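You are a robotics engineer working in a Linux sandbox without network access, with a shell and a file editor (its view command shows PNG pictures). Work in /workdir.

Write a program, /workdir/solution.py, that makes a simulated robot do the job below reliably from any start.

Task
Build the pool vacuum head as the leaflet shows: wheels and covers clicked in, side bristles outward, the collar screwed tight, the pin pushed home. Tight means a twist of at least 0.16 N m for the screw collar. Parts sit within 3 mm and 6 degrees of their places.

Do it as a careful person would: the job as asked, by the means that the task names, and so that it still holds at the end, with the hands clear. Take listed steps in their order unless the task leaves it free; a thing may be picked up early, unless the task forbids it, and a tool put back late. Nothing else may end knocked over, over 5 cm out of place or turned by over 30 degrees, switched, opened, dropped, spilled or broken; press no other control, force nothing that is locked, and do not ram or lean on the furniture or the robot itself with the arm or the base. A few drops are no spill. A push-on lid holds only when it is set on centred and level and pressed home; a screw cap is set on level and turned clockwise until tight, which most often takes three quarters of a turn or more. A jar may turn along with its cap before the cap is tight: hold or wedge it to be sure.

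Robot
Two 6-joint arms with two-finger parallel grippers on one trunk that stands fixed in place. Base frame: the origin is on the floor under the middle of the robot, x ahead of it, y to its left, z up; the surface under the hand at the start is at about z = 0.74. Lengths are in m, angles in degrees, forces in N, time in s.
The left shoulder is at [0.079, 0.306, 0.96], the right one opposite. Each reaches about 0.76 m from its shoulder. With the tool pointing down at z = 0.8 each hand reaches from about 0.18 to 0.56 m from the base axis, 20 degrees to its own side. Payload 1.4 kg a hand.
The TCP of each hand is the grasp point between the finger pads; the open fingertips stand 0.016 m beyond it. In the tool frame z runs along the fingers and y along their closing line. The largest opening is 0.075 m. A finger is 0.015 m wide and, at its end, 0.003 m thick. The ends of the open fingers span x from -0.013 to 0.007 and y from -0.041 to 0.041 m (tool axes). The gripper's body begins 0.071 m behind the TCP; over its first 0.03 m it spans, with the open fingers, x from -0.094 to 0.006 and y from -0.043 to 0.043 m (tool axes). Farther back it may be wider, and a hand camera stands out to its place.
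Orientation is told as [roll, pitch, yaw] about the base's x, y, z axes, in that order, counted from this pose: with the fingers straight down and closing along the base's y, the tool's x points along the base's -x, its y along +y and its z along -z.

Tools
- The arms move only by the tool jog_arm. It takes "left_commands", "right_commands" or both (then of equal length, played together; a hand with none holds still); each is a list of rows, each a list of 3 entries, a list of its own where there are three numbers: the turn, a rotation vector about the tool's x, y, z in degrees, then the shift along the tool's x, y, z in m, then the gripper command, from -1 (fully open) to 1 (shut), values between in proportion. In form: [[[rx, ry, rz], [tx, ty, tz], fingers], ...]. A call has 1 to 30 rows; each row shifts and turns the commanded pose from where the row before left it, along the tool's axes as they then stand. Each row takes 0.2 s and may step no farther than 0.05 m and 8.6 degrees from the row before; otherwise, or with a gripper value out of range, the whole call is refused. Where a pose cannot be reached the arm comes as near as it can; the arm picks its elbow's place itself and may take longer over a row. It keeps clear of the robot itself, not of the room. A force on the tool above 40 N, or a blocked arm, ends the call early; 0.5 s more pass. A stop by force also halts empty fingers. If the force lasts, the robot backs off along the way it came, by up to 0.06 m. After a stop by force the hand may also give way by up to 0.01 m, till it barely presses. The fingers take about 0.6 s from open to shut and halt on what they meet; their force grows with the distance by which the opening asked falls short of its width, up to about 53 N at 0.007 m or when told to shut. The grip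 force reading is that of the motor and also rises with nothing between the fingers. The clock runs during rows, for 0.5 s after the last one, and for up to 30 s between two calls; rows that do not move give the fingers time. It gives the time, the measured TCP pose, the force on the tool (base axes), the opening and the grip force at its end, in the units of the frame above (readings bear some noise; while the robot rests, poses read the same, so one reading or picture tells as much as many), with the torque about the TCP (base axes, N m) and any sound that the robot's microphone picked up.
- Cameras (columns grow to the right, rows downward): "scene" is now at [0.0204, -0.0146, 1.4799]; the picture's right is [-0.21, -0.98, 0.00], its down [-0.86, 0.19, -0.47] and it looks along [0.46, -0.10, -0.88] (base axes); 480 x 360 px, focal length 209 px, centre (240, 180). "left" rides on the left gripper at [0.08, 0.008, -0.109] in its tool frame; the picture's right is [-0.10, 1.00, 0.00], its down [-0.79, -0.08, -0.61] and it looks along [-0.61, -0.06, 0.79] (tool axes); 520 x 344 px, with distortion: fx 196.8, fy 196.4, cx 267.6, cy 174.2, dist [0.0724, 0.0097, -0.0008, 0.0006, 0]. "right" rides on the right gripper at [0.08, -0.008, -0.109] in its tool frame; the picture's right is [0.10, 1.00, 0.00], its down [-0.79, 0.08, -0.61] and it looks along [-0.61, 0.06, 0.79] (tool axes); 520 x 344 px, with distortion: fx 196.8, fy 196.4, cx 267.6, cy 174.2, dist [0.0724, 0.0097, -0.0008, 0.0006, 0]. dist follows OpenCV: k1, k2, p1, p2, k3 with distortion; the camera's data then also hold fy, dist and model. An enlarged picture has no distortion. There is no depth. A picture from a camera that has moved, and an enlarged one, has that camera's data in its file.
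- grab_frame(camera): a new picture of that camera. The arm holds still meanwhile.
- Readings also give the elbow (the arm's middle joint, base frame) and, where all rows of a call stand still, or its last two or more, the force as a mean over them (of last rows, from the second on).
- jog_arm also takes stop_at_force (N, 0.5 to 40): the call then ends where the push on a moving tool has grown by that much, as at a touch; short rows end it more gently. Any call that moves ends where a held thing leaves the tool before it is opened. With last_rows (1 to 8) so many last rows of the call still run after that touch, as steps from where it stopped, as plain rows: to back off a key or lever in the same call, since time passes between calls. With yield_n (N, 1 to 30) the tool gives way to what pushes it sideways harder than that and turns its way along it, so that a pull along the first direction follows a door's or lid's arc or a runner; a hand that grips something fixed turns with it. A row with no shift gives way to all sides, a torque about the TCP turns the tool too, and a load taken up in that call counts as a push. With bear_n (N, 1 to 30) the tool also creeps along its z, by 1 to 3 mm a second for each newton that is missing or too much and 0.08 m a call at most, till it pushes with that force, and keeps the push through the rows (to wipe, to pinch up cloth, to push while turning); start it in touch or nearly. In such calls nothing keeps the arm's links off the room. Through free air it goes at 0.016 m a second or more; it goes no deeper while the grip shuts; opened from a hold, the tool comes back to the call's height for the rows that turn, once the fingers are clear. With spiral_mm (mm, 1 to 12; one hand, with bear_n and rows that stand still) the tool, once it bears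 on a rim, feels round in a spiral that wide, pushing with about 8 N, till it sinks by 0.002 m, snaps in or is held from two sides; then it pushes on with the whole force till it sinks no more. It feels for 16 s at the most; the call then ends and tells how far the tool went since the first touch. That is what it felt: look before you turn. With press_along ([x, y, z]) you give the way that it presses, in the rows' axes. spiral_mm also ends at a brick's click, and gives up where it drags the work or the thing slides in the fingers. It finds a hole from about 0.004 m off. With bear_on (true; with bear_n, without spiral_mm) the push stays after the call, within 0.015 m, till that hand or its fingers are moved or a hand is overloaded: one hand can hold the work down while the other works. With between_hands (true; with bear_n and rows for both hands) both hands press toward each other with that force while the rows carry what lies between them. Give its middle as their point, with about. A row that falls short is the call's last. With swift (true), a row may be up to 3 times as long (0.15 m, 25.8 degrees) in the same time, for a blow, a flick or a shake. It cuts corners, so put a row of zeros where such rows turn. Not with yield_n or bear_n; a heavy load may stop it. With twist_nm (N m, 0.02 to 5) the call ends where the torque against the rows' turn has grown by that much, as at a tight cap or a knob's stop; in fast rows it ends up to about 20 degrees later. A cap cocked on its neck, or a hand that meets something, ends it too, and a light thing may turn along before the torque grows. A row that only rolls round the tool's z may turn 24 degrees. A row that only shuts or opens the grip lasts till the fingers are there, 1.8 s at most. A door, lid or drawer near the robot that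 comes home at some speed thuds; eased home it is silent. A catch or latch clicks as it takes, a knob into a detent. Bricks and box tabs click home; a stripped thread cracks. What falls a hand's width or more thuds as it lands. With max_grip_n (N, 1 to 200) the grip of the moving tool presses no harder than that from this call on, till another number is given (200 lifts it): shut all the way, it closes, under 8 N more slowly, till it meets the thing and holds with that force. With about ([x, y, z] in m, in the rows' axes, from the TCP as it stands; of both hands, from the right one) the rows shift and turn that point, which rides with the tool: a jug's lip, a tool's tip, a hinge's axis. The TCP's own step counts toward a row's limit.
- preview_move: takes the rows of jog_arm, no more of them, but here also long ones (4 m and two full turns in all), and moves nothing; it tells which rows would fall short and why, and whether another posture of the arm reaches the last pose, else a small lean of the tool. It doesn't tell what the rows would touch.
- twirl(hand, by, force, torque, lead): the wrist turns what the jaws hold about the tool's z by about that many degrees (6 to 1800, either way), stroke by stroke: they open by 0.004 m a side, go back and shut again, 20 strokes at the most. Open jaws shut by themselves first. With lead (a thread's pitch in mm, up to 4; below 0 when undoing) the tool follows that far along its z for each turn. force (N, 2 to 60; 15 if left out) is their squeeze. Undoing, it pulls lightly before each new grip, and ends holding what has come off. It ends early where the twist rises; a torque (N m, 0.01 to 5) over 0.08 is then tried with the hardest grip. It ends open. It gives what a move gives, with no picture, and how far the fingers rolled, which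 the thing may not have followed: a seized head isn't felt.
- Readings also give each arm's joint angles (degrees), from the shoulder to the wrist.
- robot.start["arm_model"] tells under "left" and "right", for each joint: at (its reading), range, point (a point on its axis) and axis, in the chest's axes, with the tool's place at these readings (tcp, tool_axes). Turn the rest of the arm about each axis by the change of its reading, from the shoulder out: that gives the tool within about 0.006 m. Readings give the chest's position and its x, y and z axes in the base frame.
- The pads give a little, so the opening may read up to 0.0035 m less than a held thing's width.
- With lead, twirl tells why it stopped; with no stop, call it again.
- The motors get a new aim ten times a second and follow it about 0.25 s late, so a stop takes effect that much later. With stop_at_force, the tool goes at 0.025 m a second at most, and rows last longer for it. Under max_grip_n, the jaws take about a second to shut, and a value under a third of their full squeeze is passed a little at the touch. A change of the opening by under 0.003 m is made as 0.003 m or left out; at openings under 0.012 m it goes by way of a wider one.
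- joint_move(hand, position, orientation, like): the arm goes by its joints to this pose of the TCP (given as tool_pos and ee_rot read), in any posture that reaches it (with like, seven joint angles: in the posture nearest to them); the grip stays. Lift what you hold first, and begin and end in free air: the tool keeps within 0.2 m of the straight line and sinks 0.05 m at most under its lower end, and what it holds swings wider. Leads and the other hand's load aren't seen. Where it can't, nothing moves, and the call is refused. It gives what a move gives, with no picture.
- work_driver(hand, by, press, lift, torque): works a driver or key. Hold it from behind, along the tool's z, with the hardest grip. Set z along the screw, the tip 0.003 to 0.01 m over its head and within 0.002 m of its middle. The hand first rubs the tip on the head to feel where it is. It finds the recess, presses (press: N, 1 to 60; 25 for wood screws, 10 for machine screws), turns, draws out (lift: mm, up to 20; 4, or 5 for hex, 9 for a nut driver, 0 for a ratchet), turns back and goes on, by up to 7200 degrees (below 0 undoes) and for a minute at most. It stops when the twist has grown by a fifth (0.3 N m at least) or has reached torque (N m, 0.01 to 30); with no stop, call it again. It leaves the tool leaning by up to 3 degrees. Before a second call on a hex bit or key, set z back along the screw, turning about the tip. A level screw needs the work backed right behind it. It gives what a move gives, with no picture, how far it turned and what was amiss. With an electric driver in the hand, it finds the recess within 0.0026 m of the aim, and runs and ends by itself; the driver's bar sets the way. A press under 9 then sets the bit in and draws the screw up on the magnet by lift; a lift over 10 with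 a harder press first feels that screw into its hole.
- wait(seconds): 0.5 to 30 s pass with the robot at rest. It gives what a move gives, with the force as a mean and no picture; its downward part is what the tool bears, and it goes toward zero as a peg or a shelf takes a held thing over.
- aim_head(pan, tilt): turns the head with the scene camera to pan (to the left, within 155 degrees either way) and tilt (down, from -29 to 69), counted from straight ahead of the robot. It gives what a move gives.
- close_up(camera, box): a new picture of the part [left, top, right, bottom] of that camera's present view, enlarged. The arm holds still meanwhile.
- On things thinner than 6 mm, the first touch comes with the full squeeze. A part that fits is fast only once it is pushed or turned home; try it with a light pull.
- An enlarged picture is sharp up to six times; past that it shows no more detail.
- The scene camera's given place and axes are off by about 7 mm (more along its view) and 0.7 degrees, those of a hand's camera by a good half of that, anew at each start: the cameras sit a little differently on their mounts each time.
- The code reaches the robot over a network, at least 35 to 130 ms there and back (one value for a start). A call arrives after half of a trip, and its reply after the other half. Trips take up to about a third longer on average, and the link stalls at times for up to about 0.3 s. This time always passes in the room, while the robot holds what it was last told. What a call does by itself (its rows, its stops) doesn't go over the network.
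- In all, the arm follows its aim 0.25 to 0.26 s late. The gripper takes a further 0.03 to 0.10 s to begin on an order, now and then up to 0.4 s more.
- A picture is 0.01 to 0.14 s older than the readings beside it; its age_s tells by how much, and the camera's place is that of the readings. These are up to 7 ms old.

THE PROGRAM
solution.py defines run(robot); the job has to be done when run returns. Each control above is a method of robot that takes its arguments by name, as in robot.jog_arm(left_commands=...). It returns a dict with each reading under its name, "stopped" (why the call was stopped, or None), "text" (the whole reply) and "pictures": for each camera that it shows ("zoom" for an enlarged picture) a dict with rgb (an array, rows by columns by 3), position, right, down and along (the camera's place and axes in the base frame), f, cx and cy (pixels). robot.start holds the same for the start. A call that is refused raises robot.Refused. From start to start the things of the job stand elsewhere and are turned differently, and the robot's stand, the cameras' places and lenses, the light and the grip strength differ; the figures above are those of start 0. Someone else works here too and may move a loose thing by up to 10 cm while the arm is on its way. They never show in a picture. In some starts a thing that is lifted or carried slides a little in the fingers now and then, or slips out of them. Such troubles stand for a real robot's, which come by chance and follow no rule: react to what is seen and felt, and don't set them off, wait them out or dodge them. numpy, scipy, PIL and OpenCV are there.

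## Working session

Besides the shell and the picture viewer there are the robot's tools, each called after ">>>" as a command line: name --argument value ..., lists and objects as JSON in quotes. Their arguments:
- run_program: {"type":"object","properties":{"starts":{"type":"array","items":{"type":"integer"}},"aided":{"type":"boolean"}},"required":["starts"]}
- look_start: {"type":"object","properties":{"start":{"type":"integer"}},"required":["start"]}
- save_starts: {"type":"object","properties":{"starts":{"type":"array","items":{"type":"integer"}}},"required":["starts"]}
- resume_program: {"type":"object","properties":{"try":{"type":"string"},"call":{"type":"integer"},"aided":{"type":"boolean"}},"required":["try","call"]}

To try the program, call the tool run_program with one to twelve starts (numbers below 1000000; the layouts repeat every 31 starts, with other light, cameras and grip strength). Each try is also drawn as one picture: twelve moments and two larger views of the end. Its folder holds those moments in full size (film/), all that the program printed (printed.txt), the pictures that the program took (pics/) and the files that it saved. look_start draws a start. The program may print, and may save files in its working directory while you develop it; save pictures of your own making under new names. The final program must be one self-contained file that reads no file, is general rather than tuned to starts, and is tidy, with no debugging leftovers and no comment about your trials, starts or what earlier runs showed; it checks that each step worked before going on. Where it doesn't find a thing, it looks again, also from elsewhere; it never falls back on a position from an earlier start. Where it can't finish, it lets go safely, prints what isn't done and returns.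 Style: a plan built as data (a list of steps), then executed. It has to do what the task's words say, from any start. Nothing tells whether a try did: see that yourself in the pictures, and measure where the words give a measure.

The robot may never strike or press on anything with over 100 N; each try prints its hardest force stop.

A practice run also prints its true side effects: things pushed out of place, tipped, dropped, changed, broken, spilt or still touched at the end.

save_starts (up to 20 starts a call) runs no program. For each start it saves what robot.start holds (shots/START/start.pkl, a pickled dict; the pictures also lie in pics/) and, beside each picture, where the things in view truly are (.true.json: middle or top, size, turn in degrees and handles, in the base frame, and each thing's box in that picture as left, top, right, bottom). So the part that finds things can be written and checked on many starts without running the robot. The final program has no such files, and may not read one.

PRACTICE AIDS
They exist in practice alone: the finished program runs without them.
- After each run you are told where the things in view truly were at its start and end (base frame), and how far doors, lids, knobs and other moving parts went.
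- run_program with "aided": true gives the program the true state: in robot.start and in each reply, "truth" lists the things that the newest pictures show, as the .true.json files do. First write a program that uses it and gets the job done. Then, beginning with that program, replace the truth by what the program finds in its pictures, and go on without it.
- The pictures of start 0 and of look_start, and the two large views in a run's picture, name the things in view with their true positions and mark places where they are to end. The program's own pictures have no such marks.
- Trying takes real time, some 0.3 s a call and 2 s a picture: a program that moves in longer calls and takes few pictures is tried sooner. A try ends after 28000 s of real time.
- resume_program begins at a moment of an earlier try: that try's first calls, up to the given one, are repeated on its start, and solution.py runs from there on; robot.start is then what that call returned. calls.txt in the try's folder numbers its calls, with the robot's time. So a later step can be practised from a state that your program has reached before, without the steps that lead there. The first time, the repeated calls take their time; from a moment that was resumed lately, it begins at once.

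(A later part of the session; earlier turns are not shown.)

```bash
cd /workdir; cat src/e_bench.py
```

```text
# ---------------------------------------------------------------- what is where

def leaflet_shape():
    """The room that the leaflet takes up behind the deck."""
    s = Shape()
    for i in range(6):
        s.box((255 + 15 * i, 420), (-225, 225), (0, 50 + 50 * i), False)
    return s


def trunk_shape():
    """The room that the robot's own stand and shoulders take up."""
    s = Shape()
    s.box((-150, 170), (-450, 450), (740, 900), False)
    for y in (-300, 0, 300):
        s.drum(70, 900, 1080, at=(60 * bool(y), y))
    return s


def berth_shape(radius, top):
    """The room that is kept clear around a tall part, which is easily knocked over."""
    s = Shape()
    s.drum(radius, 0, top)
    return s


LEAFLET = leaflet_shape()
BERTHS = {FORK: berth_shape(29, 70), SWIVEL: berth_shape(27, 33)}
UNSEEN = block_shape(300, 700, 124)                     # the room in which the tallest part may stand
TRUNK = trunk_shape(), pose()


def level(T):
    return turned(T, turn_onto(T[:3, 2], UP))


def grounded(T):
    """The deck's pose T, set flat on the table."""
    return shifted(level(T), UP * (TABLE + PLATE - T[2, 3]))


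def apart(A, B):
    return norm((A - B)[:2, 3])


@dataclass(eq=False)
class Thing:
    kind: Kind
    T: np.ndarray
    askew: bool = False                                 # it does not lie in its usual way
    tried: tuple = ()                                   # the hand's attitudes in which it has been reached for


class Bench:
    """The deck, the parts fitted to it (in its frame) and the loose things on the table."""

    def __init__(self, robot):
        self.robot, self.deck, self.middle = robot, None, None
        self.correction = pose()                        # of the scene camera's given place
        self.fitted, self.loose, self.mistaken, self.carried = [], [], [], None

    def mounted(self, deck, without=None):
        return [(t.kind.shape, deck @ t.T) for t in self.fitted if t is not without]

    def assembly(self, without=None):
        return [(DECK.shape, self.deck)] + self.mounted(self.deck, without)

    def solids(self, without=None, near=None):
        things = [(t.kind.shape, t.T) for t in self.loose if t is not without]
        return [(s, T) for s, T in self.assembly(without) + things
                if near is None or apart(T, near) < (0.3 if s in (DECK.shape, TRAY.shape) else 0.15)]

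    def obstacles(self, without=None):
        berths = [(BERTHS[t.kind], level(t.T)) for t in self.loose
                  if t is not without and t.kind in BERTHS and t.T[2, 2] > 0.9]
        return self.solids(without) + berths + [(LEAFLET, pose(self.middle)), TRUNK]

    def airspace(self):
        """The obstacles, and all the room that the fork may take up if it has not been found."""
        return self.obstacles() + [(UNSEEN, pose(self.middle + [0.1, 0, 0]))] * self.missing(FORK)

    def top(self):
        return max(apply(T, np.vstack(shape.corners))[:, 2].max() for shape, T in self.assembly())

    def on_table(self, P, inset=0.0):
        x, y = np.moveaxis(P[..., :2] - self.middle[:2], -1, 0)
        return ((x > inset - 0.195) & (x < 0.42 - inset) & (abs(y) < 0.645 - inset)
                & ((x < 0.265 - inset) | (abs(y) > 0.235 + inset)))

    def missing(self, kind):
        return max(1, len(kind.seats)) - sum(t.kind is kind for t in self.loose + self.fitted) - (self.carried is kind)

    def mistakes(self, kind, T):
        """How often such a part was taken to be about there, and then was not."""
        return sum(k is kind and apart(T, M) < 0.025 for k, M in self.mistaken)

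    def find_deck(self, pic):
        """The deck's pose in a picture of the whole table, and how well it fits."""
        P = pic.ground(TABLE + PLATE)
        ahead = ((abs(P[..., 0] - 0.42) < 0.32) & (abs(P[..., 1]) < 0.5)).astype(np.float32)
        guesses = [DECK.lying(rz(a * DEG), *pic.on_plane(u, UP * (TABLE + PLATE))[:2])
                   for u in blobs(pic, DECK, ahead, 1) for a in range(-40, 41, 2)]
        if not guesses:
            return None, 0.0
        T = search(DECK_PLATE, 'blue', guesses, pic, (), 0.14)[0][1]
        info = belief((10, 10, 8 if self.deck is None else 0.3), (0.2, 0.2, 5))
        T = fit(DECK_PLATE, T, [pic], info, self.mounted(T), (10, 6, 3), tone='blue')[0]
        return fit(DECK.shape, T, [pic], info, self.mounted(T), (3, 2))

    def overview(self):
        """Finds the deck and the loose things with the scene camera."""
        pic = mosaic(self.robot)
        pic.T = self.correction @ pic.T
        T, quality = self.find_deck(pic)
        note('overview', '%.2f' % quality, None if self.deck is None or T is None else offset(self.deck, T) / np.repeat([MM, DEG], 3))  # DEV
        if self.deck is None:
            if quality < 0.2:
                raise Trouble('the deck is not in sight')
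            self.correction, self.middle = grounded(T) @ inv(T), np.array([*T[:2, 3], TABLE])
            pic.T = self.correction @ pic.T
        if quality >= 0.2:
            self.deck = grounded(T)
        self.survey(pic, [], pose(self.middle), 2.0)

    def survey(self, pic, hand, around, radius):
        """Finds anew all the loose things that the picture shows within that radius."""
        P = pic.ground(TABLE + 0.015)
        free = self.on_table(P) & (np.linalg.norm(P[..., :2] - around[:2, 3], axis=2) < radius)
        self.loose = [t for t in self.loose if apart(t.T, around) > radius - 0.02 or t.askew
                      or t.kind in (TRAY, STAND) and hand
                      or share_seen(t.kind.shape, t.T, pic, hand + self.solids(t, t.T)) < 0.7]
        for shape, T in hand + self.assembly():
            free &= cv2.dilate(pic.cover(shape, T), np.ones((5, 5))) == 0
        for kinds in ([FORK], [SWIVEL], [COLLAR], [TRAY], [RING, COVER, PIN], [STAND], [BRUSH, WEIGHT, WHEEL]):
            kinds = [kind for kind in kinds if self.missing(kind) > 0]
            unclaimed = free.copy()
            for thing in self.loose:
                if thing.kind not in (TRAY, STAND) or STAND in kinds:
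                    unclaimed &= cv2.dilate(pic.cover(thing.kind.shape, thing.T), np.ones((5, 5))) == 0
            found = [f for kind in kinds for f in self.candidates(kind, pic, hand, unclaimed.astype(np.float32))]
            for score, kind, T in sorted(found, key=lambda f: f[1].plain - f[0]):
                if (self.missing(kind) > 0 and score > kind.plain and not self.taken(kind, T, pic)
                        and self.mistakes(kind, T) < (2 if hand else 1)):
                    self.loose.append(Thing(kind, kind.like(T, self.deck)))
                    dev_fit('survey', kind.name, score, T)  # DEV

    def candidates(self, kind, pic, hand, free):
        heights = {FORK: (0.02, 0.06, 0.11), SWIVEL: (0.01, 0.055)}.get(kind, [kind.lying(np.eye(3), 0, 0)[2, 3] - TABLE])
        for u in blobs(pic, kind, free, 14 if kind.tone in ('white', 'grey', 'dark') else 3 + self.missing(kind)):
            places = [pic.on_plane(u, UP * (TABLE + h)) for h in heights]
            guesses = [T for p in places for T in kind.guesses(*p[:2], {TRAY: 5, FORK: 30}.get(kind, 15), bool(hand))]
            others = hand + [(t.kind.shape, t.T) for t in self.loose
                             if t.kind in (FORK, SWIVEL) and apart(t.T, guesses[0]) < 0.2]
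            score, T = match(kind, guesses, pic, others, {TRAY: 0.13, FORK: 0.04}.get(kind, 0.025))[0]
            if share_seen(kind.shape, T, pic, others) > 0.35:
                yield score, kind, T

    def taken(self, kind, T, pic):
        """Whether another thing already accounts for that place or for that part of the picture."""
        mask = pic.cover(kind.shape, T)
        return any(apart(T, t.T) < 0.024 or (mask & pic.cover(t.kind.shape, t.T)).sum() > 0.6 * mask.sum()
                   for t in self.loose if (t.kind.tone == 'card') == (kind.tone == 'card'))

    def match_fallen(self, kind, pic, u, hand):
        """The best poses of a part that lies in any way, on the table or on the deck, about that pixel."""
        over_deck = (abs(apply(inv(self.deck), pic.on_plane(u, UP * (TABLE + PLATE + 0.015)))[:2]) < [0.075, 0.18]).all()
        rests = [kind.lying(R, 0, 0, (PLATE + 3 * MM) * over_deck) for R in kind.tumbles()]
        guesses = [pose(pic.on_plane(u, T[:3, 3]), T[:3, :3]) for T in rests]
        others = hand + [(t.kind.shape, t.T) for t in self.loose if t.kind in BERTHS]
        return match(kind, guesses, pic, others, 0.04 if kind is FORK else 0.022, 8, belief(7, 10))

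    def suspects(self, kind, pic, hand, around):
        """The places at which the picture may show a part that fell about there, the likeliest first."""
        free = self.on_table(pic.ground(TABLE + 0.015), 8 * MM) & self.on_table(pic.ground(TABLE), 8 * MM)
        fitted = [(t.kind.shape, self.deck @ t.T) for t in self.fitted if t.kind.tone == kind.tone]
        for shape, T in hand + fitted + [(t.kind.shape, t.T) for t in self.loose if t.kind in PARTS]:
            free &= cv2.dilate(pic.cover(shape, T), np.ones((5, 5))) == 0
        found = [self.match_fallen(kind, pic, u, hand)[0] for u in blobs(pic, kind, free.astype(np.float32), 6)]
        note('suspects', [(round(s, 2), np.round(T[:3, 3] * 1e3).tolist()) for s, T in found])  # DEV
        found.sort(key=lambda f: 3 * apart(f[1], around) + 0.5 * self.mistakes(kind, f[1]) - f[0])
        return [T for score, T in found if score > 0.85 * kind.plain and self.on_table(T[:3, 3], 8 * MM)
                and not self.accounted_for(kind, T) and self.mistakes(kind, T) < 4]

    def accounted_for(self, kind, T):
        known = [(t.kind, t.T) for t in self.loose] + [(t.kind, self.deck @ t.T) for t in self.fitted]
        return any(k.tone == kind.tone and norm((T - M)[:3, 3]) < (24 if k is COLLAR else 12) * MM for k, M in known)

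    def identify(self, kind, point, views):
        """Measures a fallen part in whole and enlarged pictures from several sides; False if it is not there."""
        others, pics = self.solids(near=pose(point)), [close for _, close in views]

        def fitted(T):
            """The pictures' places are a little off, so each gets a last fit of its own."""
            T = fit(kind.shape, T, pics, belief(10, 10), others, (8, 5, 4, 3))[0]
            fits = [(*measure(kind.shape, T, [pic], belief(1.5, 1), others), pic) for pic in pics]
            score = np.mean([rating(kind, *found, others) for found in fits])
            edges = sum(len(visible(kind.shape, own, pic, others)[0]) * (
                likeness(kind.shape, kind.tone, own, pic, others)[0, 0, 0] - 0.3 + 0.008 * T[2, 2]) for own, _, pic in fits)
            return score - max(0, TABLE - kind.bottom(T) - 4 * MM) / 0.01, edges, T
        starts = search_views(kind, point, [wide for wide, _ in views], [], 0.04 if kind is FORK else 0.026)[:12]
        T = max(map(fitted, starts), key=lambda f: f[0])[2]
        found = [fitted(T @ pose(R=R)) for R in FLIPS + spins('y', (90, 270)) * (kind is PIN)]
        score, _, T = max((f for f in found if f[0] > max(f[0] for f in found) - 0.15), key=lambda f: f[1])
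        for pic in pics: dev_fit('fallen', kind.name, score, T, pic, kind.shape, others)  # DEV
        if score < 0.9 * kind.plain or self.accounted_for(kind, T):
            return False
        self.loose.append(Thing(kind, T, askew=True))
        return True

    def inspect(self, arm, thing, rough=False):
        """Measures a loose thing with the hand's camera; False if it is not there."""
        kind, hand = thing.kind, [(hand_shape(arm.opening), arm.T)]
        others, poses = hand + self.solids(thing, thing.T), [thing.T]
        if rough:
            wide = arm.picture()
            guesses = poses if thing.askew else kind.guesses(*thing.T[:2, 3], 12)
            poses = [T for _, T in match(kind, guesses, wide, hand, 0.03, 5)]
        close = arm.picture(poses[0][:3, 3], 1.7 if kind is FORK else 2.5)
        if rough and kind is BRUSH:
            poses += [match(kind, [poses[0] @ pose(R=R)], close, others, 0.013)[0][1] for R in FLIPS[1:]]
        info, found = belief((5, 5, 3), (4, 4, 8) if kind is WHEEL or thing.askew else (1, 1, 8)), []
        expected = (lambda T: T) if thing.askew else kind.settled
        for T in poses:
            T, quality = fit(kind.shape, T, [close], info, others, (4, 2, 1, 0.6), expected(T))
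            found.append((rating(kind, T, quality, close, others), T))
        T = max(found, key=lambda f: f[0])[1]
        T, quality = measure_part(kind, T, close, info, others, expected(T))
        score = rating(kind, T, quality, close, others)
        dev_fit('inspect', kind.name, (score, quality), T, close, kind.shape, others)  # DEV
        if quality < 0.22 or score < 0.7 * kind.plain:
            return False
        thing.T = kind.like(T, thing.T)
        thing.askew |= kind is BRUSH and T[2, 2] < 0
        if rough:
            self.check_neighbours(wide, hand, thing)
        return True

    def check_neighbours(self, pic, hand, thing):
        for other in self.loose:
            if other is not thing and apart(other.T, thing.T) < 0.16:
                others = hand + self.solids(other, other.T)
                if share_seen(other.kind.shape, other.T, pic, others) > 0.7:
                    score, T = match(other.kind, [other.T], pic, hand, 0.025)[0]
                    if score > other.kind.plain:
                        other.T = T

    def sight_deck(self, pics, hand, reach, calibrated=True):
        """The deck's pose, within reach of where it was, in a whole and an enlarged picture; and how well it fits."""
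        dev_deck(self, pics, hand, reach)  # DEV
        others, T, r = hand + self.mounted(self.deck), self.deck, reach / MM
        info = belief((r / 2, r / 2, 1), (0.4, 0.4, r / 6)) if calibrated else belief(r / 2, r / 8)
        for reaches in [(30, 20), (12, 8), (5, 3)][reach <= 20 * MM:]:
            T = Outline(DECK.shape, T, pics[:1], others, 'blue').fit(T, info, reaches, grounded(self.deck))[0]
        T = Outline(DECK.shape, T, pics, others, gap=8).best([self.deck, T], belief(6, 2), 4, 0.005)[0]
        T, quality = fit(DECK.shape, T, pics, belief(5, 2), others, (1.2, 0.7))
        dev_fit('deck', 'deck', quality, T, pics[-1], DECK.shape, others)  # DEV
        afloat = abs(T[2, 3] - TABLE - PLATE) > 5 * MM or T[2, 2] < np.cos(2.5 * DEG)
        return T, 0.0 if calibrated and afloat else quality

    def glimpse_deck(self, pic, hand):
        """The same from an enlarged picture alone, for when the hand has hardly moved."""
        others, info = hand + self.mounted(self.deck), belief((3, 3, 0.5), (0.15, 0.15, 1))
        T = Outline(DECK.shape, self.deck, [pic], others, gap=7).best([self.deck], info, 3, 0.005, self.deck)[0]
        T, quality = fit(DECK.shape, T, [pic], info, others, (1.2, 0.6), self.deck)
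        dev_fit('deck', 'glimpse', quality, T, pic, DECK.shape, others)  # DEV
        return T, quality
```

```bash
cd /workdir; cat src/f_plan.py
```

```text
# ---------------------------------------------------------------- room to move

def cloud(shape, gap):
    """Points, about gap apart, along the edges and across the faces of the shape's solids."""
    points = []
    for corners in shape.corners:
        for a, b, c in corners[ConvexHull(corners).simplices]:
            n = int(max(norm(a - b), norm(b - c), norm(c - a)) / gap) + 1
            w = grid(np.arange(n + 1), np.arange(n + 1)) / n
            w = w[w.sum(1) <= 1.001]
            points.append(a + w @ [b - a, c - a])
    points = np.vstack(points)
    points = points[np.argsort(-np.linalg.norm(points - points.mean(0), axis=1))]
    return points[np.unique(np.round(points / gap), axis=0, return_index=True)[1]].astype(np.float32)


@lru_cache(maxsize=256)
def finger_cloud(width):
    """The fingers, shut on a thing of that width and let go of it."""
    shut, loose = (cloud(finger_shape(w), 4 * MM) for w in (width + 3 * MM, min(WIDEST, width + 14 * MM)))
    keep = np.arange(len(shut)) % 4 == 0
    return np.r_[shut[(shut[:, 2] > 0) | keep], loose[loose[:, 2] > 0], loose[loose[:, 2] <= 0][::3]]


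def body_cloud():
    s = Shape()
    s.box((-94, 8), (-47, 47), (-105, -68), False)
    s.drum(38, -200, -105, at=(-44, 0))
    s.box((66, 97), (-23, 23), (-128, -95), False)
    s.box((0, 66), (-15, 15), (-135, -112), False)
    return cloud(s, 15 * MM)


BODY = body_cloud()
GUARDS = np.array([(x, y * c, z, r) for c in SIGNS for x, y, z, r in (      # balls that the robot keeps off its stand
    (-3, 35, -5, 36), (-3, 50, -49, 35), (77, 5, -128, 41), (-82, 46, -60, 40))]) * MM
STAND_EDGE = np.array([0.143, 0.85])
EYE, SIGHT = np.array([80, 0, -109]) * MM, unit([-0.42, 0, 0.9])


def placed(poses, points):
    poses = poses.astype(np.float32)
    return points @ poses[..., :3, :3].swapaxes(-1, -2) + poses[..., None, :3, 3]


class Relief:
    """The height of whatever stands on the table, with a narrow, a middling and a wide margin around it."""
    CELL, CORNER = 2 * MM, np.float32([-0.4, -1.0])

    def __init__(self, solids):
        top = np.full((1000, 700), TABLE, np.float32)
        for P in sorted((apply(T, c) for shape, T in solids for c in shape.corners), key=lambda P: P[:, 2].max()):
            hull = cv2.convexHull(np.round((P[:, :2] - self.CORNER) / self.CELL).astype(np.int32))
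            cv2.fillConvexPoly(top, hull, float(max(TABLE, P[:, 2].max())))
        self.maps = [cv2.dilate(top, cv2.getStructuringElement(cv2.MORPH_ELLIPSE, (n, n))) for n in (3, 9, 19)]

    def gap(self, P, margin):
        """How high the lowest of the points P is over what is under it."""
        cell = np.clip((P[..., :2] - self.CORNER) / self.CELL + 0.5, 0, [699, 999]).astype(int)
        return (P[..., 2] - self.maps[margin][cell[..., 1], cell[..., 0]]).min(-1)


def reach_cost(arm, tools, shifts):
    """How awkward the tool poses are for the arm, also when so shifted; infinite where it can't take them."""
    leeway = np.min([arm.chain.leeway(arm.calibration.rough_joints(pose(d) @ tools)) for d in shifts], 0)
    lean = np.arccos(np.clip(-tools[..., 2, 2], -1, 1))
    x, z = np.moveaxis(np.maximum(placed(tools, GUARDS[:, :3])[..., ::2] - STAND_EDGE, 0), -1, 0)
    room = (np.hypot(x, z) - GUARDS[:, 3]).min(-1)
    cost = ((lean / (30 * DEG)) ** 2 + (np.maximum(0, 22 * DEG - leeway) / (14 * DEG)) ** 2
            + (np.maximum(0, 50 * MM - room) / (20 * MM)) ** 2)
    return np.where((leeway > 2 * DEG) & (lean < 58 * DEG) & (room > 12 * MM), cost, np.inf)


def crowding_cost(tools, width, relief):
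    """How near the hand comes to things, and whether they block its camera; infinite where it would touch."""
    fingers, body = placed(tools, finger_cloud(width)), placed(tools, BODY)
    sight = placed(tools, np.float32(np.linspace(EYE, FINGERTIPS, 14)[:-2]))
    cost = 0.8 * (relief.gap(fingers, 1) < 0) + 1.0 * (relief.gap(body, 2) < 15 * MM) + 1.5 * (relief.gap(sight, 0) < 0)
    cost += 8 * ramp(body[..., 2].min(-1) - TABLE, 18 * MM, 5 * MM)
    return np.where((relief.gap(fingers, 0) > 0.5 * MM) & (relief.gap(body, 1) > 5 * MM), cost, np.inf)


def sight_cost(kind, tools):
    """How badly the hand's camera sees the seat of the held part, for looking at it too flatly."""
    slope = np.arcsin(tools[..., 2, :3] @ unit(EYE - FINGERTIPS)) / DEG
    return 8 * np.maximum(0, 1 - (slope - kind.flattest) / 15)


def hold_costs(arm, poses, turns, holds, relief, shifts, seating=None):
    """For each pose of a part and each hold: the cost with the best of the turns, and the tool's pose."""
    poses, turns, costs, chosen = np.array(poses)[:, None], np.array([pose(R=R) for R in turns]), [], []
    for hold in holds:
        tools = poses @ (turns @ hold.tool)
        cost, downward = np.full(tools.shape[:2], np.inf), tools[..., 2, 2] < -0.5
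        cost[downward] = reach_cost(arm, tools[downward], shifts)
        cost += sight_cost(seating, tools) if seating else 0
        cost[np.argsort(np.argsort(cost, -1), -1) >= max(3, 200 // len(poses))] = np.inf
        reached = np.isfinite(cost)
        batches = np.array_split(tools[reached], reached.sum() // 300 + 1)
        cost[reached] += hold.cost + np.concatenate([crowding_cost(batch, hold.width, relief) for batch in batches])
        best = np.arange(len(poses)), cost.argmin(1)
        costs.append(cost[best])
        chosen.append(tools[best])
    return np.stack(costs, 1), np.stack(chosen, 1)


class Route:
    """The cheapest ways to bring a part of some kind to a seat, if need be by setting it down on the way.
    With `clear_of` it has to be set down, and well away from that pose."""
    RELAY = 4.0
    LIFTS = (UP * 0, UP * 0.045)

    def __init__(self, bench, arms, kind, seat, clear_of=None):
        self.bench, self.arms, self.kind, self.seat, self.clear_of = bench, arms, kind, seat, clear_of
        self.spots, self.relays, self.holds, self.rests = None, 0, kind.pinches, kind.rests
        if any(t.askew and t.kind is kind for t in bench.loose):
            self.widen()

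    def widen(self):
        """Takes in the ways to right a part."""
        kind = self.kind
        self.spots, self.holds, self.rests = None, kind.pinches + kind.rolled_pinches(), [*kind.rests, *kind.attitudes()]

    def to_seat(self, arm, holds, relief, hover=True):
        kind, inward = self.kind, self.bench.deck[:3, :3] @ self.kind.inward
        before = -inward * (kind.gates[0][0] + 12) * MM
        T = shifted(self.bench.deck @ kind.entering(self.seat), -inward * kind.short * MM)
        shifts = (0 * UP, before, before + UP * 0.02) if hover else [0 * UP]
        cost, tools = hold_costs(arm, [T], kind.either or kind.same, holds, relief, shifts, kind)
        return np.where([hold.fits for hold in holds], cost[0], np.inf), tools[0]

    def places(self, relief, R):
        """Free places on the table for a part that lies so; for one that is put aside, also far from there."""
        places = grid(np.arange(0.24, 0.62, 0.012), np.arange(-0.6, 0.6, 0.012), [TABLE + MM])
        radius = np.linalg.norm(np.vstack(self.kind.shape.corners) @ R[:2].T, axis=1).max()
        ring = np.c_[np.r_[circle(12), circle(6) / 2] * radius, np.zeros(18)]
        free = self.bench.on_table(places, radius + 0.015) & (relief.gap(places[:, None] + ring, 2) > 0)
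        if self.clear_of is None:
            free &= abs(places[:, 1]) < 0.42
        else:
            free &= np.linalg.norm(places - self.clear_of[:3, 3], axis=1) > 0.24
        places = places[free, :2]
        return places[spread(places, 28, np.linalg.norm(places - [0.3, 0], axis=1).argmin(), 0.04)] if free.any() else []

    def find_spots(self, thing):
        """Poses in which to set the part down, and what it costs to go on from each."""
        kind, relief = self.kind, Relief(self.bench.obstacles(thing))
        lies = [(kind.lying(rz(a * DEG) @ R, x, y, 0), self.RELAY + 4 * bool(i)) for i, R in enumerate(self.rests)
                for x, y in self.places(relief, R)[:28 if i < len(kind.rests) else 16]
                for a in range(0, max(1, 360 if i else kind.period), 30)]
        if not lies:
            raise Trouble('there is no free place on the table')
        poses, tolls = (np.array(x) for x in zip(*lies))
        there = np.array([hold_costs(arm, poses, kind.same, self.holds, relief, self.LIFTS)[0] for arm in self.arms])
        onward = direct = np.array([self.to_seat(arm, self.holds, relief)[0] for arm in self.arms])
        for _ in range(4):
            rest = tolls + (there + onward[:, None]).min((0, 2))
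            onward = np.minimum(direct, (there + rest[:, None]).min(1))
        if self.clear_of is not None:
            others = [t.T for t in self.bench.loose if t is not thing] + [self.bench.deck @ S for S in BRUSH.seats]
            rest = np.minimum(rest, 20) / 4 + [(0.25 / min(apart(T, other) for other in others)) ** 2 for T in poses]
            onward = (there + rest[:, None]).min(1)
        self.spots = poses, rest, onward

    def options(self, thing):
        """Every way to take the thing: its cost, the arm, the hold and the tool's pose."""
        kind, relief = self.kind, Relief(self.bench.obstacles(thing))
        sunk = UP * max(0, TABLE - kind.bottom(thing.T))
        for i, arm in enumerate(self.arms):
            cost, tools = hold_costs(arm, [shifted(thing.T, sunk)], kind.same, self.holds, relief, self.LIFTS)
            onward = self.spots[2][i] if self.spots else self.to_seat(arm, self.holds, relief)[0]
            for c, hold, tool in zip(cost[0] + onward, self.holds, tools[0]):
                repeats = sum(angle(R.T @ tool[:3, :3]) < 15 * DEG for R in thing.tried)
                yield c + 3 * repeats, arm, hold, shifted(tool, -sunk)

    def pick(self, thing, near=None):
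        """The best way to take the thing; one near a given arm and pose is preferred."""
        def rank(option):
            cost, arm, _, tool = option
            return cost + 0.7 * (near is not None and (near[0] is not arm or angle((inv(tool) @ near[1])[:3, :3]) > 0.26))
        best = min(self.options(thing), key=rank)
        if not self.spots and (best[0] > self.RELAY + 1 or self.clear_of is not None):
            self.find_spots(thing)
            best = min(self.options(thing), key=rank)
        return best

    def choose(self, things):
        """The thing that is best taken next."""
        things = sorted(things, key=lambda thing: min(option[0] for option in self.options(thing)))
        if self.pick(things[0])[0] > self.RELAY + 1:
            things.sort(key=lambda thing: self.pick(thing)[0])
        return things[0]

    def place(self, arm, hold, afresh=False):
        """Where to take a part that is so held: the tool's pose there, and whether that is at the seat."""
        relief = Relief(self.bench.obstacles())
        (cost,), (tool,) = self.to_seat(arm, [hold], relief)
        if not np.isfinite(cost):
            (cost,), (tool,) = self.to_seat(arm, [hold], relief, hover=False)
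            cost += 3
        cost += 100 * afresh
        if cost > self.RELAY + 2 + 2 * self.relays:
            if not self.spots:
                self.find_spots(None)
            poses, rest, _ = self.spots
            costs, tools = hold_costs(arm, poses, self.kind.same, [hold], relief, self.LIFTS)
            costs = costs[:, 0] + np.minimum(rest, 50) + 2 * np.linalg.norm(poses[:, :2, 3] - arm.T[:2, 3], axis=1)
            if costs.min() < cost:
                self.relays += 1
                return tools[costs.argmin(), 0], False
        if np.isfinite(cost):
            return tool, True
        if self.rests is not self.kind.rests:
            raise Trouble('there is no place within reach for it')
        self.widen()
        return self.place(arm, hold, afresh)


def best_hold(arms, busy, poses, holds, relief, spans=(1,)):
    """The arm, and its tool's poses, with which to hold a part through a span of successive ones of these poses."""
    options = []
    for arm in arms:
        cost, tools = hold_costs(arm, poses, [np.eye(3)], holds, relief, (0 * UP, 0.025 * UP))
        options += [(cost[i:i + span, j].max() + 0.7 * (arm is not busy) - span / 2, arm, tools[i:i + span, j])
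                    for span in spans for i, j in np.ndindex(len(poses) - span + 1, len(holds))]
    cost, arm, tools = min(options, key=lambda o: o[0])
    note('best hold', '%.1f' % cost, len(tools), arm.side, arm.calibration.joints(tools[0]) / DEG, arm.calibration.joints(tools[-1]) / DEG)  # DEV
    if not np.isfinite(cost):
        raise Trouble('neither hand gets at it')
    return arm, tools


def best_pull(arms, thing, relief):
    """The arm, the tool's pose with the fingertips on or just behind a part, and the way to draw it from there."""
    kind, options = thing.kind, []
    top, half = np.r_[thing.T[:2, 3], kind.top(thing.T) - MM], abs(kind.shape.corners[0]).max(0)
    for arm in arms:
        x, y, _ = top - arm.chain.root
        heading = rz(np.arctan2(y, x))
        turns = [heading @ ry(-a) @ rz(h) @ DOWN for a, h in grid(np.arange(20, 58, 6), [-90, -45, 0, 45, 90]) * DEG]
        for aside in (0, -25, 25, -45, 45):
            out = heading @ rz(aside * DEG)[:, 0]
            track = top - np.outer(np.linspace(0, 0.08, 9), out)
            if relief.gap(track * [1, 1, 0] + UP * (TABLE + MM), 2) < 0:
                continue
            for beyond in np.linspace(0, (half / np.maximum(abs(out @ thing.T[:3, :3]), 1e-6)).min() + 8 * MM, 6):
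                tools = np.array([pose(top + out * beyond, R) @ pose([0, 0, -16 * MM]) for R in turns])
                cost = reach_cost(arm, tools, (0 * UP, 0.025 * UP, -0.07 * out)) / 4 + abs(aside) / 45 - beyond / 0.01
                cost += sum(crowding_cost(pose(UP * 5 * MM - out * d) @ tools, 0, relief) for d in (0, 0.035, 0.07)) / 3
                options.append((cost.min(), arm, tools[cost.argmin()], -0.07 * out))
    cost, *best = min(options, key=lambda o: o[0], default=[np.inf])
    if not np.isfinite(cost):
        raise Trouble(f'the {kind.name} is out of reach')
    return best


def spread(points, count, first, least=0.0):
    """Indices of up to so many points that lie far from each other."""
    chosen, distance = [first], np.linalg.norm(points - points[first], axis=1)
    while len(chosen) < count and distance.max() > least:
        chosen.append(distance.argmax())
        distance = np.minimum(distance, np.linalg.norm(points - points[chosen[-1]], axis=1))
    return chosen


def viewpoints(arm, point, distances, relief, clear=0.03):
    """Tool poses from which the hand's camera looks down at the point past the fingertips, and their joints."""
    tools = np.array([pose(point, rz(h) @ ry(-a) @ rx(b) @ DOWN) @ pose(-EYE - SIGHT * d) for h, a, b, d in
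                      grid(np.arange(0, 360, 15) * DEG, np.array([-30, -15, 0, 12, 25]) * DEG,
                           np.array([-15, 0, 15]) * DEG, distances)])
    q = arm.calibration.rough_joints(tools)
    good = arm.chain.leeway(q) > 12 * DEG
    good[good] = relief.gap(placed(tools[good], np.r_[BODY, finger_cloud(WIDEST)]), 2) > clear
    return tools[good], q[good]


def way_over(arm, goal, relief, load):
    """The lowest path by which the tool, with a load's points, passes from over its place to over the goal."""
    width = max(arm.opening, (1 - arm.fingers) * WIDEST / 2)
    points = np.r_[BODY, finger_cloud(round(width, 3))[::3], load].astype(np.float32)
    ends, best = (arm.T, goal), (np.inf, None)
    for height in np.arange(min(T[2, 3] for T in ends), 1.1, 0.012):
        a, b = (arm.calibration.joints(shifted(T, UP * max(0, height - T[2, 3]))) for T in ends)
        middle = arm.calibration.pose((a + b) / 2)
        outward = unit((middle[:3, 3] - arm.chain.root) * [1, 1, 0])
        for detour in (0, -0.06, 0.06, -0.12, -0.18) if apart(*ends) > 0.12 else (0,):
            via = arm.calibration.joints(shifted(middle, outward * detour + UP * max(0, height - middle[2, 3])))
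            path = np.r_[np.linspace(a, via, 16), np.linspace(via, b, 16)[1:]]
            cost = height + 0.15 * abs(detour)
            if cost < best[0] and relief.gap(placed(np.array([arm.calibration.pose(q) for q in path]), points),
                                             2).min() > 12 * MM:
                best = cost, (a, via, b)
        if height > best[0]:
            break
    if best[1] is None:
        raise Trouble('there is no free way')
    return best[1]
```

```bash
cd /workdir; sed -n 1,330p src/g_job.py
```

```text
# ---------------------------------------------------------------- the work

class Worker:
    """Moves one arm at a time, and knows what it holds."""

    def __init__(self, robot):
        self.robot, self.bench = robot, Bench(robot)
        self.arms = [Arm(robot, 'left'), Arm(robot, 'right')]
        self.arm = self.kind = self.hold = self.fallen = None
        self.clarity, self.vain_sweeps = 0.0, 0

    # -- getting about

    def hand(self):
        """The hand and what it holds, as they hide things from its camera."""
        return [(hand_shape(self.arm.opening), self.arm.T)] + ([(self.kind.shape, self.held())] if self.hold else [])

    def held(self):
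        return self.arm.T @ inv(self.hold.tool)

    def carry(self, kind, hold=None):
        self.kind, self.hold, self.clarity = kind, hold, 0.0
        self.bench.carried, self.arm.load = kind, kind.weight if kind else 0.0

    def travel(self, goal):
        """Goes up, over all that is in the way, and down to the goal."""
        arm = self.arm
        load = apply(inv(self.hold.tool), cloud(self.kind.shape, 12 * MM)) if self.hold else np.zeros((0, 3))
        start, via, end = way_over(arm, goal, Relief(self.bench.airspace()), load)
        top = arm.calibration.pose(start)
        for tries in range(4):
            if (top - arm.T)[2, 3] > 8 * MM or not tries and norm((top - arm.T)[:3, 3]) > 5 * MM:
                arm.line(top)
        if (top - arm.T)[2, 3] > 12 * MM:
            raise Halted('the hand does not rise')
        arm.follow([via, end], 5 * DEG)
        if norm(offset(arm.calibration.pose(end), goal)[:3]) > 5 * MM:
            arm.line(goal)

    def settle(self, tool, tolerance, at=FINGERTIPS):
        """Brings a point of the empty hand to its place, within so many mm. A stretched arm can't do it as finely."""
        if norm(apply(tool - self.arm.T, at)) > 5 * MM:
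            self.arm.line(tool, learn=False)
        self.arm.trim(tool, at, max(tolerance, 2.5 * (self.arm.q[2] < 50 * DEG)) * MM)
        if norm(apply(tool - self.arm.T, at)) > 6 * MM:
            raise Halted('something holds the hand back')

    def park(self):
        if self.arm:
            self.travel(self.arm.calibration.pose(PARKED))

    def use(self, arm):
        if arm is not self.arm:
            self.park()
            self.arm = arm
        arm.resume()

    # -- getting ready

    def clear_view(self):
        for arm in self.arms:
            arm.resume()
            raised = arm.calibration.joints(shifted(arm.T, UP * max(0, 1.0 - arm.T[2, 3])))
            arm.follow([raised, np.r_[-60 * DEG, PARKED[1:]], PARKED], 6 * DEG)

    def survey(self):
        self.park()
        self.bench.overview()

    def find_fingers(self):
        """Corrects the camera's place on the hand by the outline of the fingers."""
        arm, fits = self.arm, []
        for width in (0.025, 0.055):
            arm.open(width)
            pic, fingers = arm.picture(apply(arm.T, np.array([0, 0, -5 * MM])), 2.7), finger_shape(arm.opening)
            pic.T, along = arm.mount, arm.mount[:3, 2]
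            pic.maps['dark'] = ramp(pic.image.max(2), 84, 43)
            starts = search(fingers, 'dark', [pose(along * d * MM) for d in (-5, 0, 5)], pic, (), 0.012, along)
            T, quality = max((fit(fingers, T, [pic], belief(4, 0.4), (), (3, 2, 1, 0.5), pose()) for _, T in starts),
                             key=lambda f: f[1])
            dev_fit('fingers', arm.side, quality, T, pic, fingers, ())  # DEV
            if quality > 0.5:
                fits.append(offset(pose(), T))
        arm.open(WIDEST)
        if fits:
            arm.mount = inv(moved(pose(), np.mean(fits, 0))) @ arm.mount
        return bool(fits)

    def calibrate(self, arm):
        """Learns where the tool truly is from views of the deck in many postures."""
        self.use(arm)
        relief, deck = Relief(self.bench.airspace()), self.bench.deck
        side = np.sign(arm.chain.root[1])
        points = [apply(deck, np.array([0, y * side, 0])) for y in (0.11, 0.02, -0.06)]
        fingers_found, tried = False, []
        for _ in range(16):
            close = len(arm.calibration.views) >= 3
            distances = np.array((0.22, 0.27) if close else (0.27, 0.33)) + 0.08 * self.bench.missing(FORK)
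            found = [viewpoints(arm, p, distances, relief, 0.03 if close else 0.06) for p in points]
            tools, q = (np.concatenate(x) for x in zip(*found))
            gaps = [np.linalg.norm((q - other) * [1.5, 1.5, 1, 1, 1.5, 0.5], axis=1) for other in tried]
            best = np.min(gaps, 0).argmax() if tried else reach_cost(arm, tools, [0 * UP]).argmin()
            tried.append(q[best])
            self.travel(tools[best])
            fingers_found = fingers_found or self.find_fingers()
            pics = [arm.picture(), arm.picture(apply(arm.T, np.array([0.01, 0, 0.09])), 1.8)]
            T, quality = self.bench.sight_deck(pics, self.hand(), 0.025 if close else 0.055, calibrated=False)
            note('calib', '%.2f' % quality, offset(arm.T, deck @ inv(T) @ arm.T) / np.repeat([MM, DEG], 3))  # DEV
            if fingers_found and quality > 0.38:
                arm.calibration.learn(arm.q, arm.strain, deck @ inv(T) @ arm.T)
            if len(arm.calibration.views) >= 10:
                return
        if len(arm.calibration.views) < 5:
            raise Trouble('the hand camera does not make out the deck')

    # -- looking for parts

    def unseen(self):
        return [kind for kind in PARTS if self.bench.missing(kind) > 0]

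    def go_to_view(self, point, distances=(0.28, 0.34), unlike=(), along=-UP):
        """Brings a hand's camera to where it looks at that point of the table, about along that way and from another
        side than in those pictures; False if neither gets there."""
        point, relief, options = np.r_[point[:2], TABLE], Relief(self.bench.airspace()), []
        distances = (0.31, 0.34, 0.37) if self.bench.missing(FORK) else distances
        for arm in [self.arm] if self.hold else self.arms:
            tools = viewpoints(arm, point, distances, relief)[0]
            rays = tools[:, :3, :3] @ SIGHT
            costs = 8 * (1 - rays @ along) + reach_cost(arm, tools, [0 * UP]) / 2 + (arm is not self.arm)
            for pic in unlike:
                costs += 30 * np.maximum(0, rays @ unit(point - pic.T[:3, 3]) - 0.78) + 2 * (arm is not self.arm)
            options += [(cost, arm, tool) for cost, tool in zip(costs, tools) if np.isfinite(cost)]
        if options:
            _, arm, tool = min(options, key=lambda o: o[0])
            self.use(arm)
            if not self.hold:
                arm.prepare(WIDEST)
            self.travel(tool)
        return bool(options)

    def find_fallen(self, kind, around):
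        """Looks there for a part that may lie in any way and on anything."""
        if self.go_to_view(around):
            for T in self.bench.suspects(kind, self.arm.picture(), self.hand(), pose(around))[:3]:
                views = []
                for _ in range(3):
                    if self.go_to_view(T[:3, 3], (0.21, 0.25, 0.3), [wide for wide, _ in views]):
                        views.append((self.arm.picture(), self.arm.picture(T[:3, 3], 2.8)))
                dev_views(self, kind, T, views)  # DEV
                if views and self.bench.identify(kind, T[:3, 3], views):
                    return
                self.bench.mistaken.append((kind, T))

    def sweep(self):
        """Looks over the table with the hands' cameras till all parts are found, first behind the tall things."""
        bench = self.bench
        eye = np.array(self.robot.start['pictures']['scene']['position'])
        shadows = [t.T[:3, 3] + 0.07 * unit((t.T[:3, 3] - eye) * [1, 1, 0]) for t in bench.loose if t.kind is FORK]
        places = [bench.middle + [x, y, 0] for x, y in (
            (0.17, -0.2), (0.17, -0.42), (-0.08, -0.48), (-0.08, -0.26), (0.17, 0.0),
            (0.17, 0.2), (0.17, 0.42), (-0.08, 0.48), (-0.08, 0.26), (-0.12, 0.0))]
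        for point in shadows + places:
            if self.unseen() and self.go_to_view(point):
                bench.survey(self.arm.picture(), self.hand(), pose(point), 0.17)
                note('sweep', point, [k.name for k in self.unseen()])  # DEV
        for point in [bench.middle + [0, 0.1, 0], bench.middle - [0, 0.1, 0]] + places:
            for kind in self.unseen():
                self.find_fallen(kind, point)
        self.vain_sweeps += bool(self.unseen())

    # -- taking a part

    def take(self, route, thing):
        kind, bench, near = route.kind, self.bench, None
        for _ in range(4):
            cost, arm, hold, tool = route.pick(thing, near)
            if not np.isfinite(cost):
                raise Trouble(f'the {kind.name} is out of reach')
            above = shifted(tool, UP * max(0.04, kind.top(thing.T) + 0.045 - tool[2, 3]))
            if near and arm is near[0] and apart(tool, near[1]) < 0.03 and angle(tool[:3, :3].T @ near[1][:3, :3]) < 0.35:
                break
            self.use(arm)
            roomy = Relief(bench.obstacles(thing)).gap(placed(above, finger_cloud(WIDEST)), 2) > 5 * MM
            arm.prepare(WIDEST if roomy else hold.width + 18 * MM)
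            self.travel(above)
            self.inspect(thing)
            near = arm, tool
        note('take', kind.name, arm.side, '%.1f' % cost, 'at', thing.T[:3, 3] * 1e3, 'w', hold.width, 'q', arm.calibration.joints(tool) / DEG)  # DEV
        grasp, thing.tried = inv(thing.T) @ tool, (*thing.tried, tool[:3, :3])
        arm.prepare(hold.width + 18 * MM)
        arm.line(shifted(tool, UP * (above[2, 3] - tool[2, 3] - 0.02)))
        if not bench.inspect(arm, thing):
            self.inspect(thing)
            if apart(thing.T @ grasp, tool) > 8 * MM or angle((inv(tool) @ thing.T @ grasp)[:3, :3]) > 15 * DEG:
                raise Trouble(f'the {kind.name} has been moved')
        arm.line(thing.T @ grasp)
        bench.inspect(arm, thing)
        self.settle(thing.T @ grasp, kind.aim)
        arm.shut(kind.squeeze)
        note('grip', arm.opening * 1e3, hold.width * 1e3, arm.reply[arm.side + '_grasp_force'])  # DEV
        if not -4.5 * MM < arm.opening - hold.width < 2.5 * MM:
            arm.open(hold.width + 18 * MM)
            raise Trouble(f'the fingers did not shut on the {kind.name} as they should')
        bench.loose.remove(thing)
        twin = min((thing.T @ pose(R=S) for S in kind.same), key=lambda T: angle((inv(T @ hold.tool) @ tool)[:3, :3]))
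        grasp = inv(twin) @ arm.T
        self.carry(kind, replace(hold, tool=grasp @ pose([0, apply(inv(grasp) @ hold.tool, FINGERTIPS)[1], 0])))
        arm.line(shifted(arm.T, UP * 0.025))
        self.sight_held()

    def inspect(self, thing):
        if len(thing.tried) > 3 or not self.bench.inspect(self.arm, thing, rough=True):
            self.bench.loose.remove(thing)
            self.bench.mistaken.append((thing.kind, thing.T))
            raise Lost(f'the {thing.kind.name} is not where it was')

    def check_grip(self):
        if self.hold and self.arm.opening < self.hold.width - 6 * MM:
            self.fallen = self.kind, self.held()[:3, 3]
            self.carry(None)
            raise Lost(f'the {self.fallen[0].name} has slipped out of the fingers')

    def sight_held(self, pic=None, others=()):
        """Measures how the part sits in the fingers, and looks farther if it seems to have slid."""
        self.check_grip()
        kind, arm, T, tips = self.kind, self.arm, self.held(), self.arm.T @ pose(FINGERTIPS)
        pic = pic or arm.picture(T[:3, 3], kind.zoom)
        others, info = self.hand()[:1] + list(others), belief((2, 1, 2), (1.5, 4, 1.5), arm.T[:3, :3])
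        line = self.hold.tool[:3, 1]
        square = turn_onto((line * (abs(line) > 0.17)) @ self.hold.tool[:3, :3], [0, 1, 0])
        best = measure_part(kind, T, pic, info, others, tips @ pose(R=square) @ inv(tips) @ T)
        if best[1] < max(0.3, 0.8 * self.clarity):
            for turn in (0, -7, 7, -15, 15, -25, 25)[:1 if kind is WHEEL else 7]:
                starts = [tips @ pose([x, 0, z], ry(turn * DEG)) @ inv(tips) @ T
                          for x, z in grid([0, -5, 5], [0, -5, 5, 10]) * MM]
                start = Outline(kind.shape, starts[0], [pic], others).best(starts, info, 2.5, 1)[0]
                found = fit(kind.shape, start, [pic], info, others, (1.5, 0.6))
                best = found if found[1] > best[1] + 0.06 else best
        dev_fit('held', kind.name, best[1], best[0], pic, kind.shape, others)  # DEV
        d = offset(inv(arm.T) @ T, inv(arm.T) @ best[0]) / np.repeat([MM, DEG], 3)  # DEV
        if abs(d).max() > 1 or not self.clarity or best[1] < 0.8 * self.clarity: note('held', '%.2f' % best[1], d, 'w %.1f' % (arm.opening * 1e3))  # DEV
        if best[1] > 0.25:
            self.hold, self.clarity = replace(self.hold, tool=inv(best[0]) @ arm.T), best[1]

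    def let_go(self):
        arm, width = self.arm, self.hold.width
        self.carry(None)
        arm.relax()
        arm.open(width + 14 * MM)
        arm.rise(0.04)

    def set_down(self, tool):
        arm, kind = self.arm, self.kind
        part = tool @ inv(self.hold.tool)
        self.travel(shifted(tool, UP * 0.018))
        self.sight_held()
        arm.line(shifted(part @ self.hold.tool, -UP * 2 * MM), learn=False)
        T = kind.settled(self.held())
        self.bench.loose.append(Thing(kind, kind.lying(T[:3, :3], *T[:2, 3], 0), askew=T[2, 2] < 0.2 and kind is not WHEEL))
        self.let_go()

    def put_down(self):
        route = Route(self.bench, self.arms, self.kind, self.kind.seats[0])
        self.set_down(route.place(self.arm, self.hold, afresh=True)[0])

    def put_aside(self, thing, clear_of):
        route = Route(self.bench, self.arms, thing.kind, thing.kind.seats[0], clear_of)
        self.take(route, thing)
        self.set_down(route.place(self.arm, self.hold, afresh=True)[0])

    def draw_nearer(self, thing):
        """Draws a part that lies far out over the table with the tips of the shut fingers."""
        arm, tool, pull = best_pull(self.arms, thing, Relief(self.bench.obstacles(thing)))
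        note('pull', arm.side, thing.T[:3, 3] * 1e3, tool[:3, 3] * 1e3, pull * 1e3, arm.calibration.joints(tool) / DEG)  # DEV
        self.use(arm)
        arm.prepare(0)
        self.travel(shifted(tool, UP * 0.025))
        arm.line(tool, learn=False)
        try:
            arm.load = -3.0
            arm.line(shifted(tool, pull), 2 * DEG, learn=False)
        finally:
            arm.load = 0.0
        arm.relax()
        arm.rise(0.04)
        self.bench.loose.remove(thing)
        self.survey()
        self.sweep()

    def make_room(self, route, thing):
        """For a part that neither hand gets at: puts aside what is in the way, or else draws the part nearer."""
        bench = self.bench
        if self.go_to_view(thing.T[:3, 3], (0.2, 0.26, 0.32)):
            self.inspect(thing)
        if np.isfinite(route.pick(thing)[0]):
            at_limit = all(apart(thing.T, pose(arm.chain.root)) > 0.65 for arm in self.arms)
            return self.draw_nearer(thing) if at_limit else None
        for other in sorted(bench.loose, key=lambda t: apart(t.T, thing.T)):
            if other is not thing and other.kind in PARTS and (other.kind is FORK or apart(other.T, thing.T) < 0.17):
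                bench.loose.remove(other)
                cost = Route(bench, self.arms, route.kind, route.seat).pick(thing)[0]
                bench.loose.append(other)
                if np.isfinite(cost):
                    return self.put_aside(other, thing.T)
        self.draw_nearer(thing)

    # -- at the deck

    def sight_seat(self, reach=0.0):
        """Measures the deck, which may be off by `reach`, and the held part together; gives the enlarged picture."""
        self.check_grip()
        arm, bench = self.arm, self.bench
        close = (self.held()[:3, 3], self.kind.zoom) if self.hold else (apply(arm.T, np.array([0, 0, 0.03])), 1.9)
        pics = [arm.picture(*close)]
        T, quality = (bench.deck, 0) if reach else bench.glimpse_deck(pics[0], self.hand())
        for reach in (max(reach, 6 * MM), 30 * MM):
            if quality < 0.37:
                pics = pics if len(pics) > 1 else [arm.picture(), *pics]
                T, quality = max((T, quality), bench.sight_deck(pics, self.hand(), reach), key=lambda f: f[1])
        d = offset(bench.deck, T) / np.repeat([MM, DEG], 3)  # DEV
        if abs(d).max() > 2.5 or quality < 0.4: note('deck', '%.2f' % quality, d)  # DEV
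        if quality < 0.3:
            raise Lost('the deck is not where it was')
        bench.deck = T
        if self.hold:
            self.sight_held(pics[-1], bench.assembly())
        return pics[-1]
```

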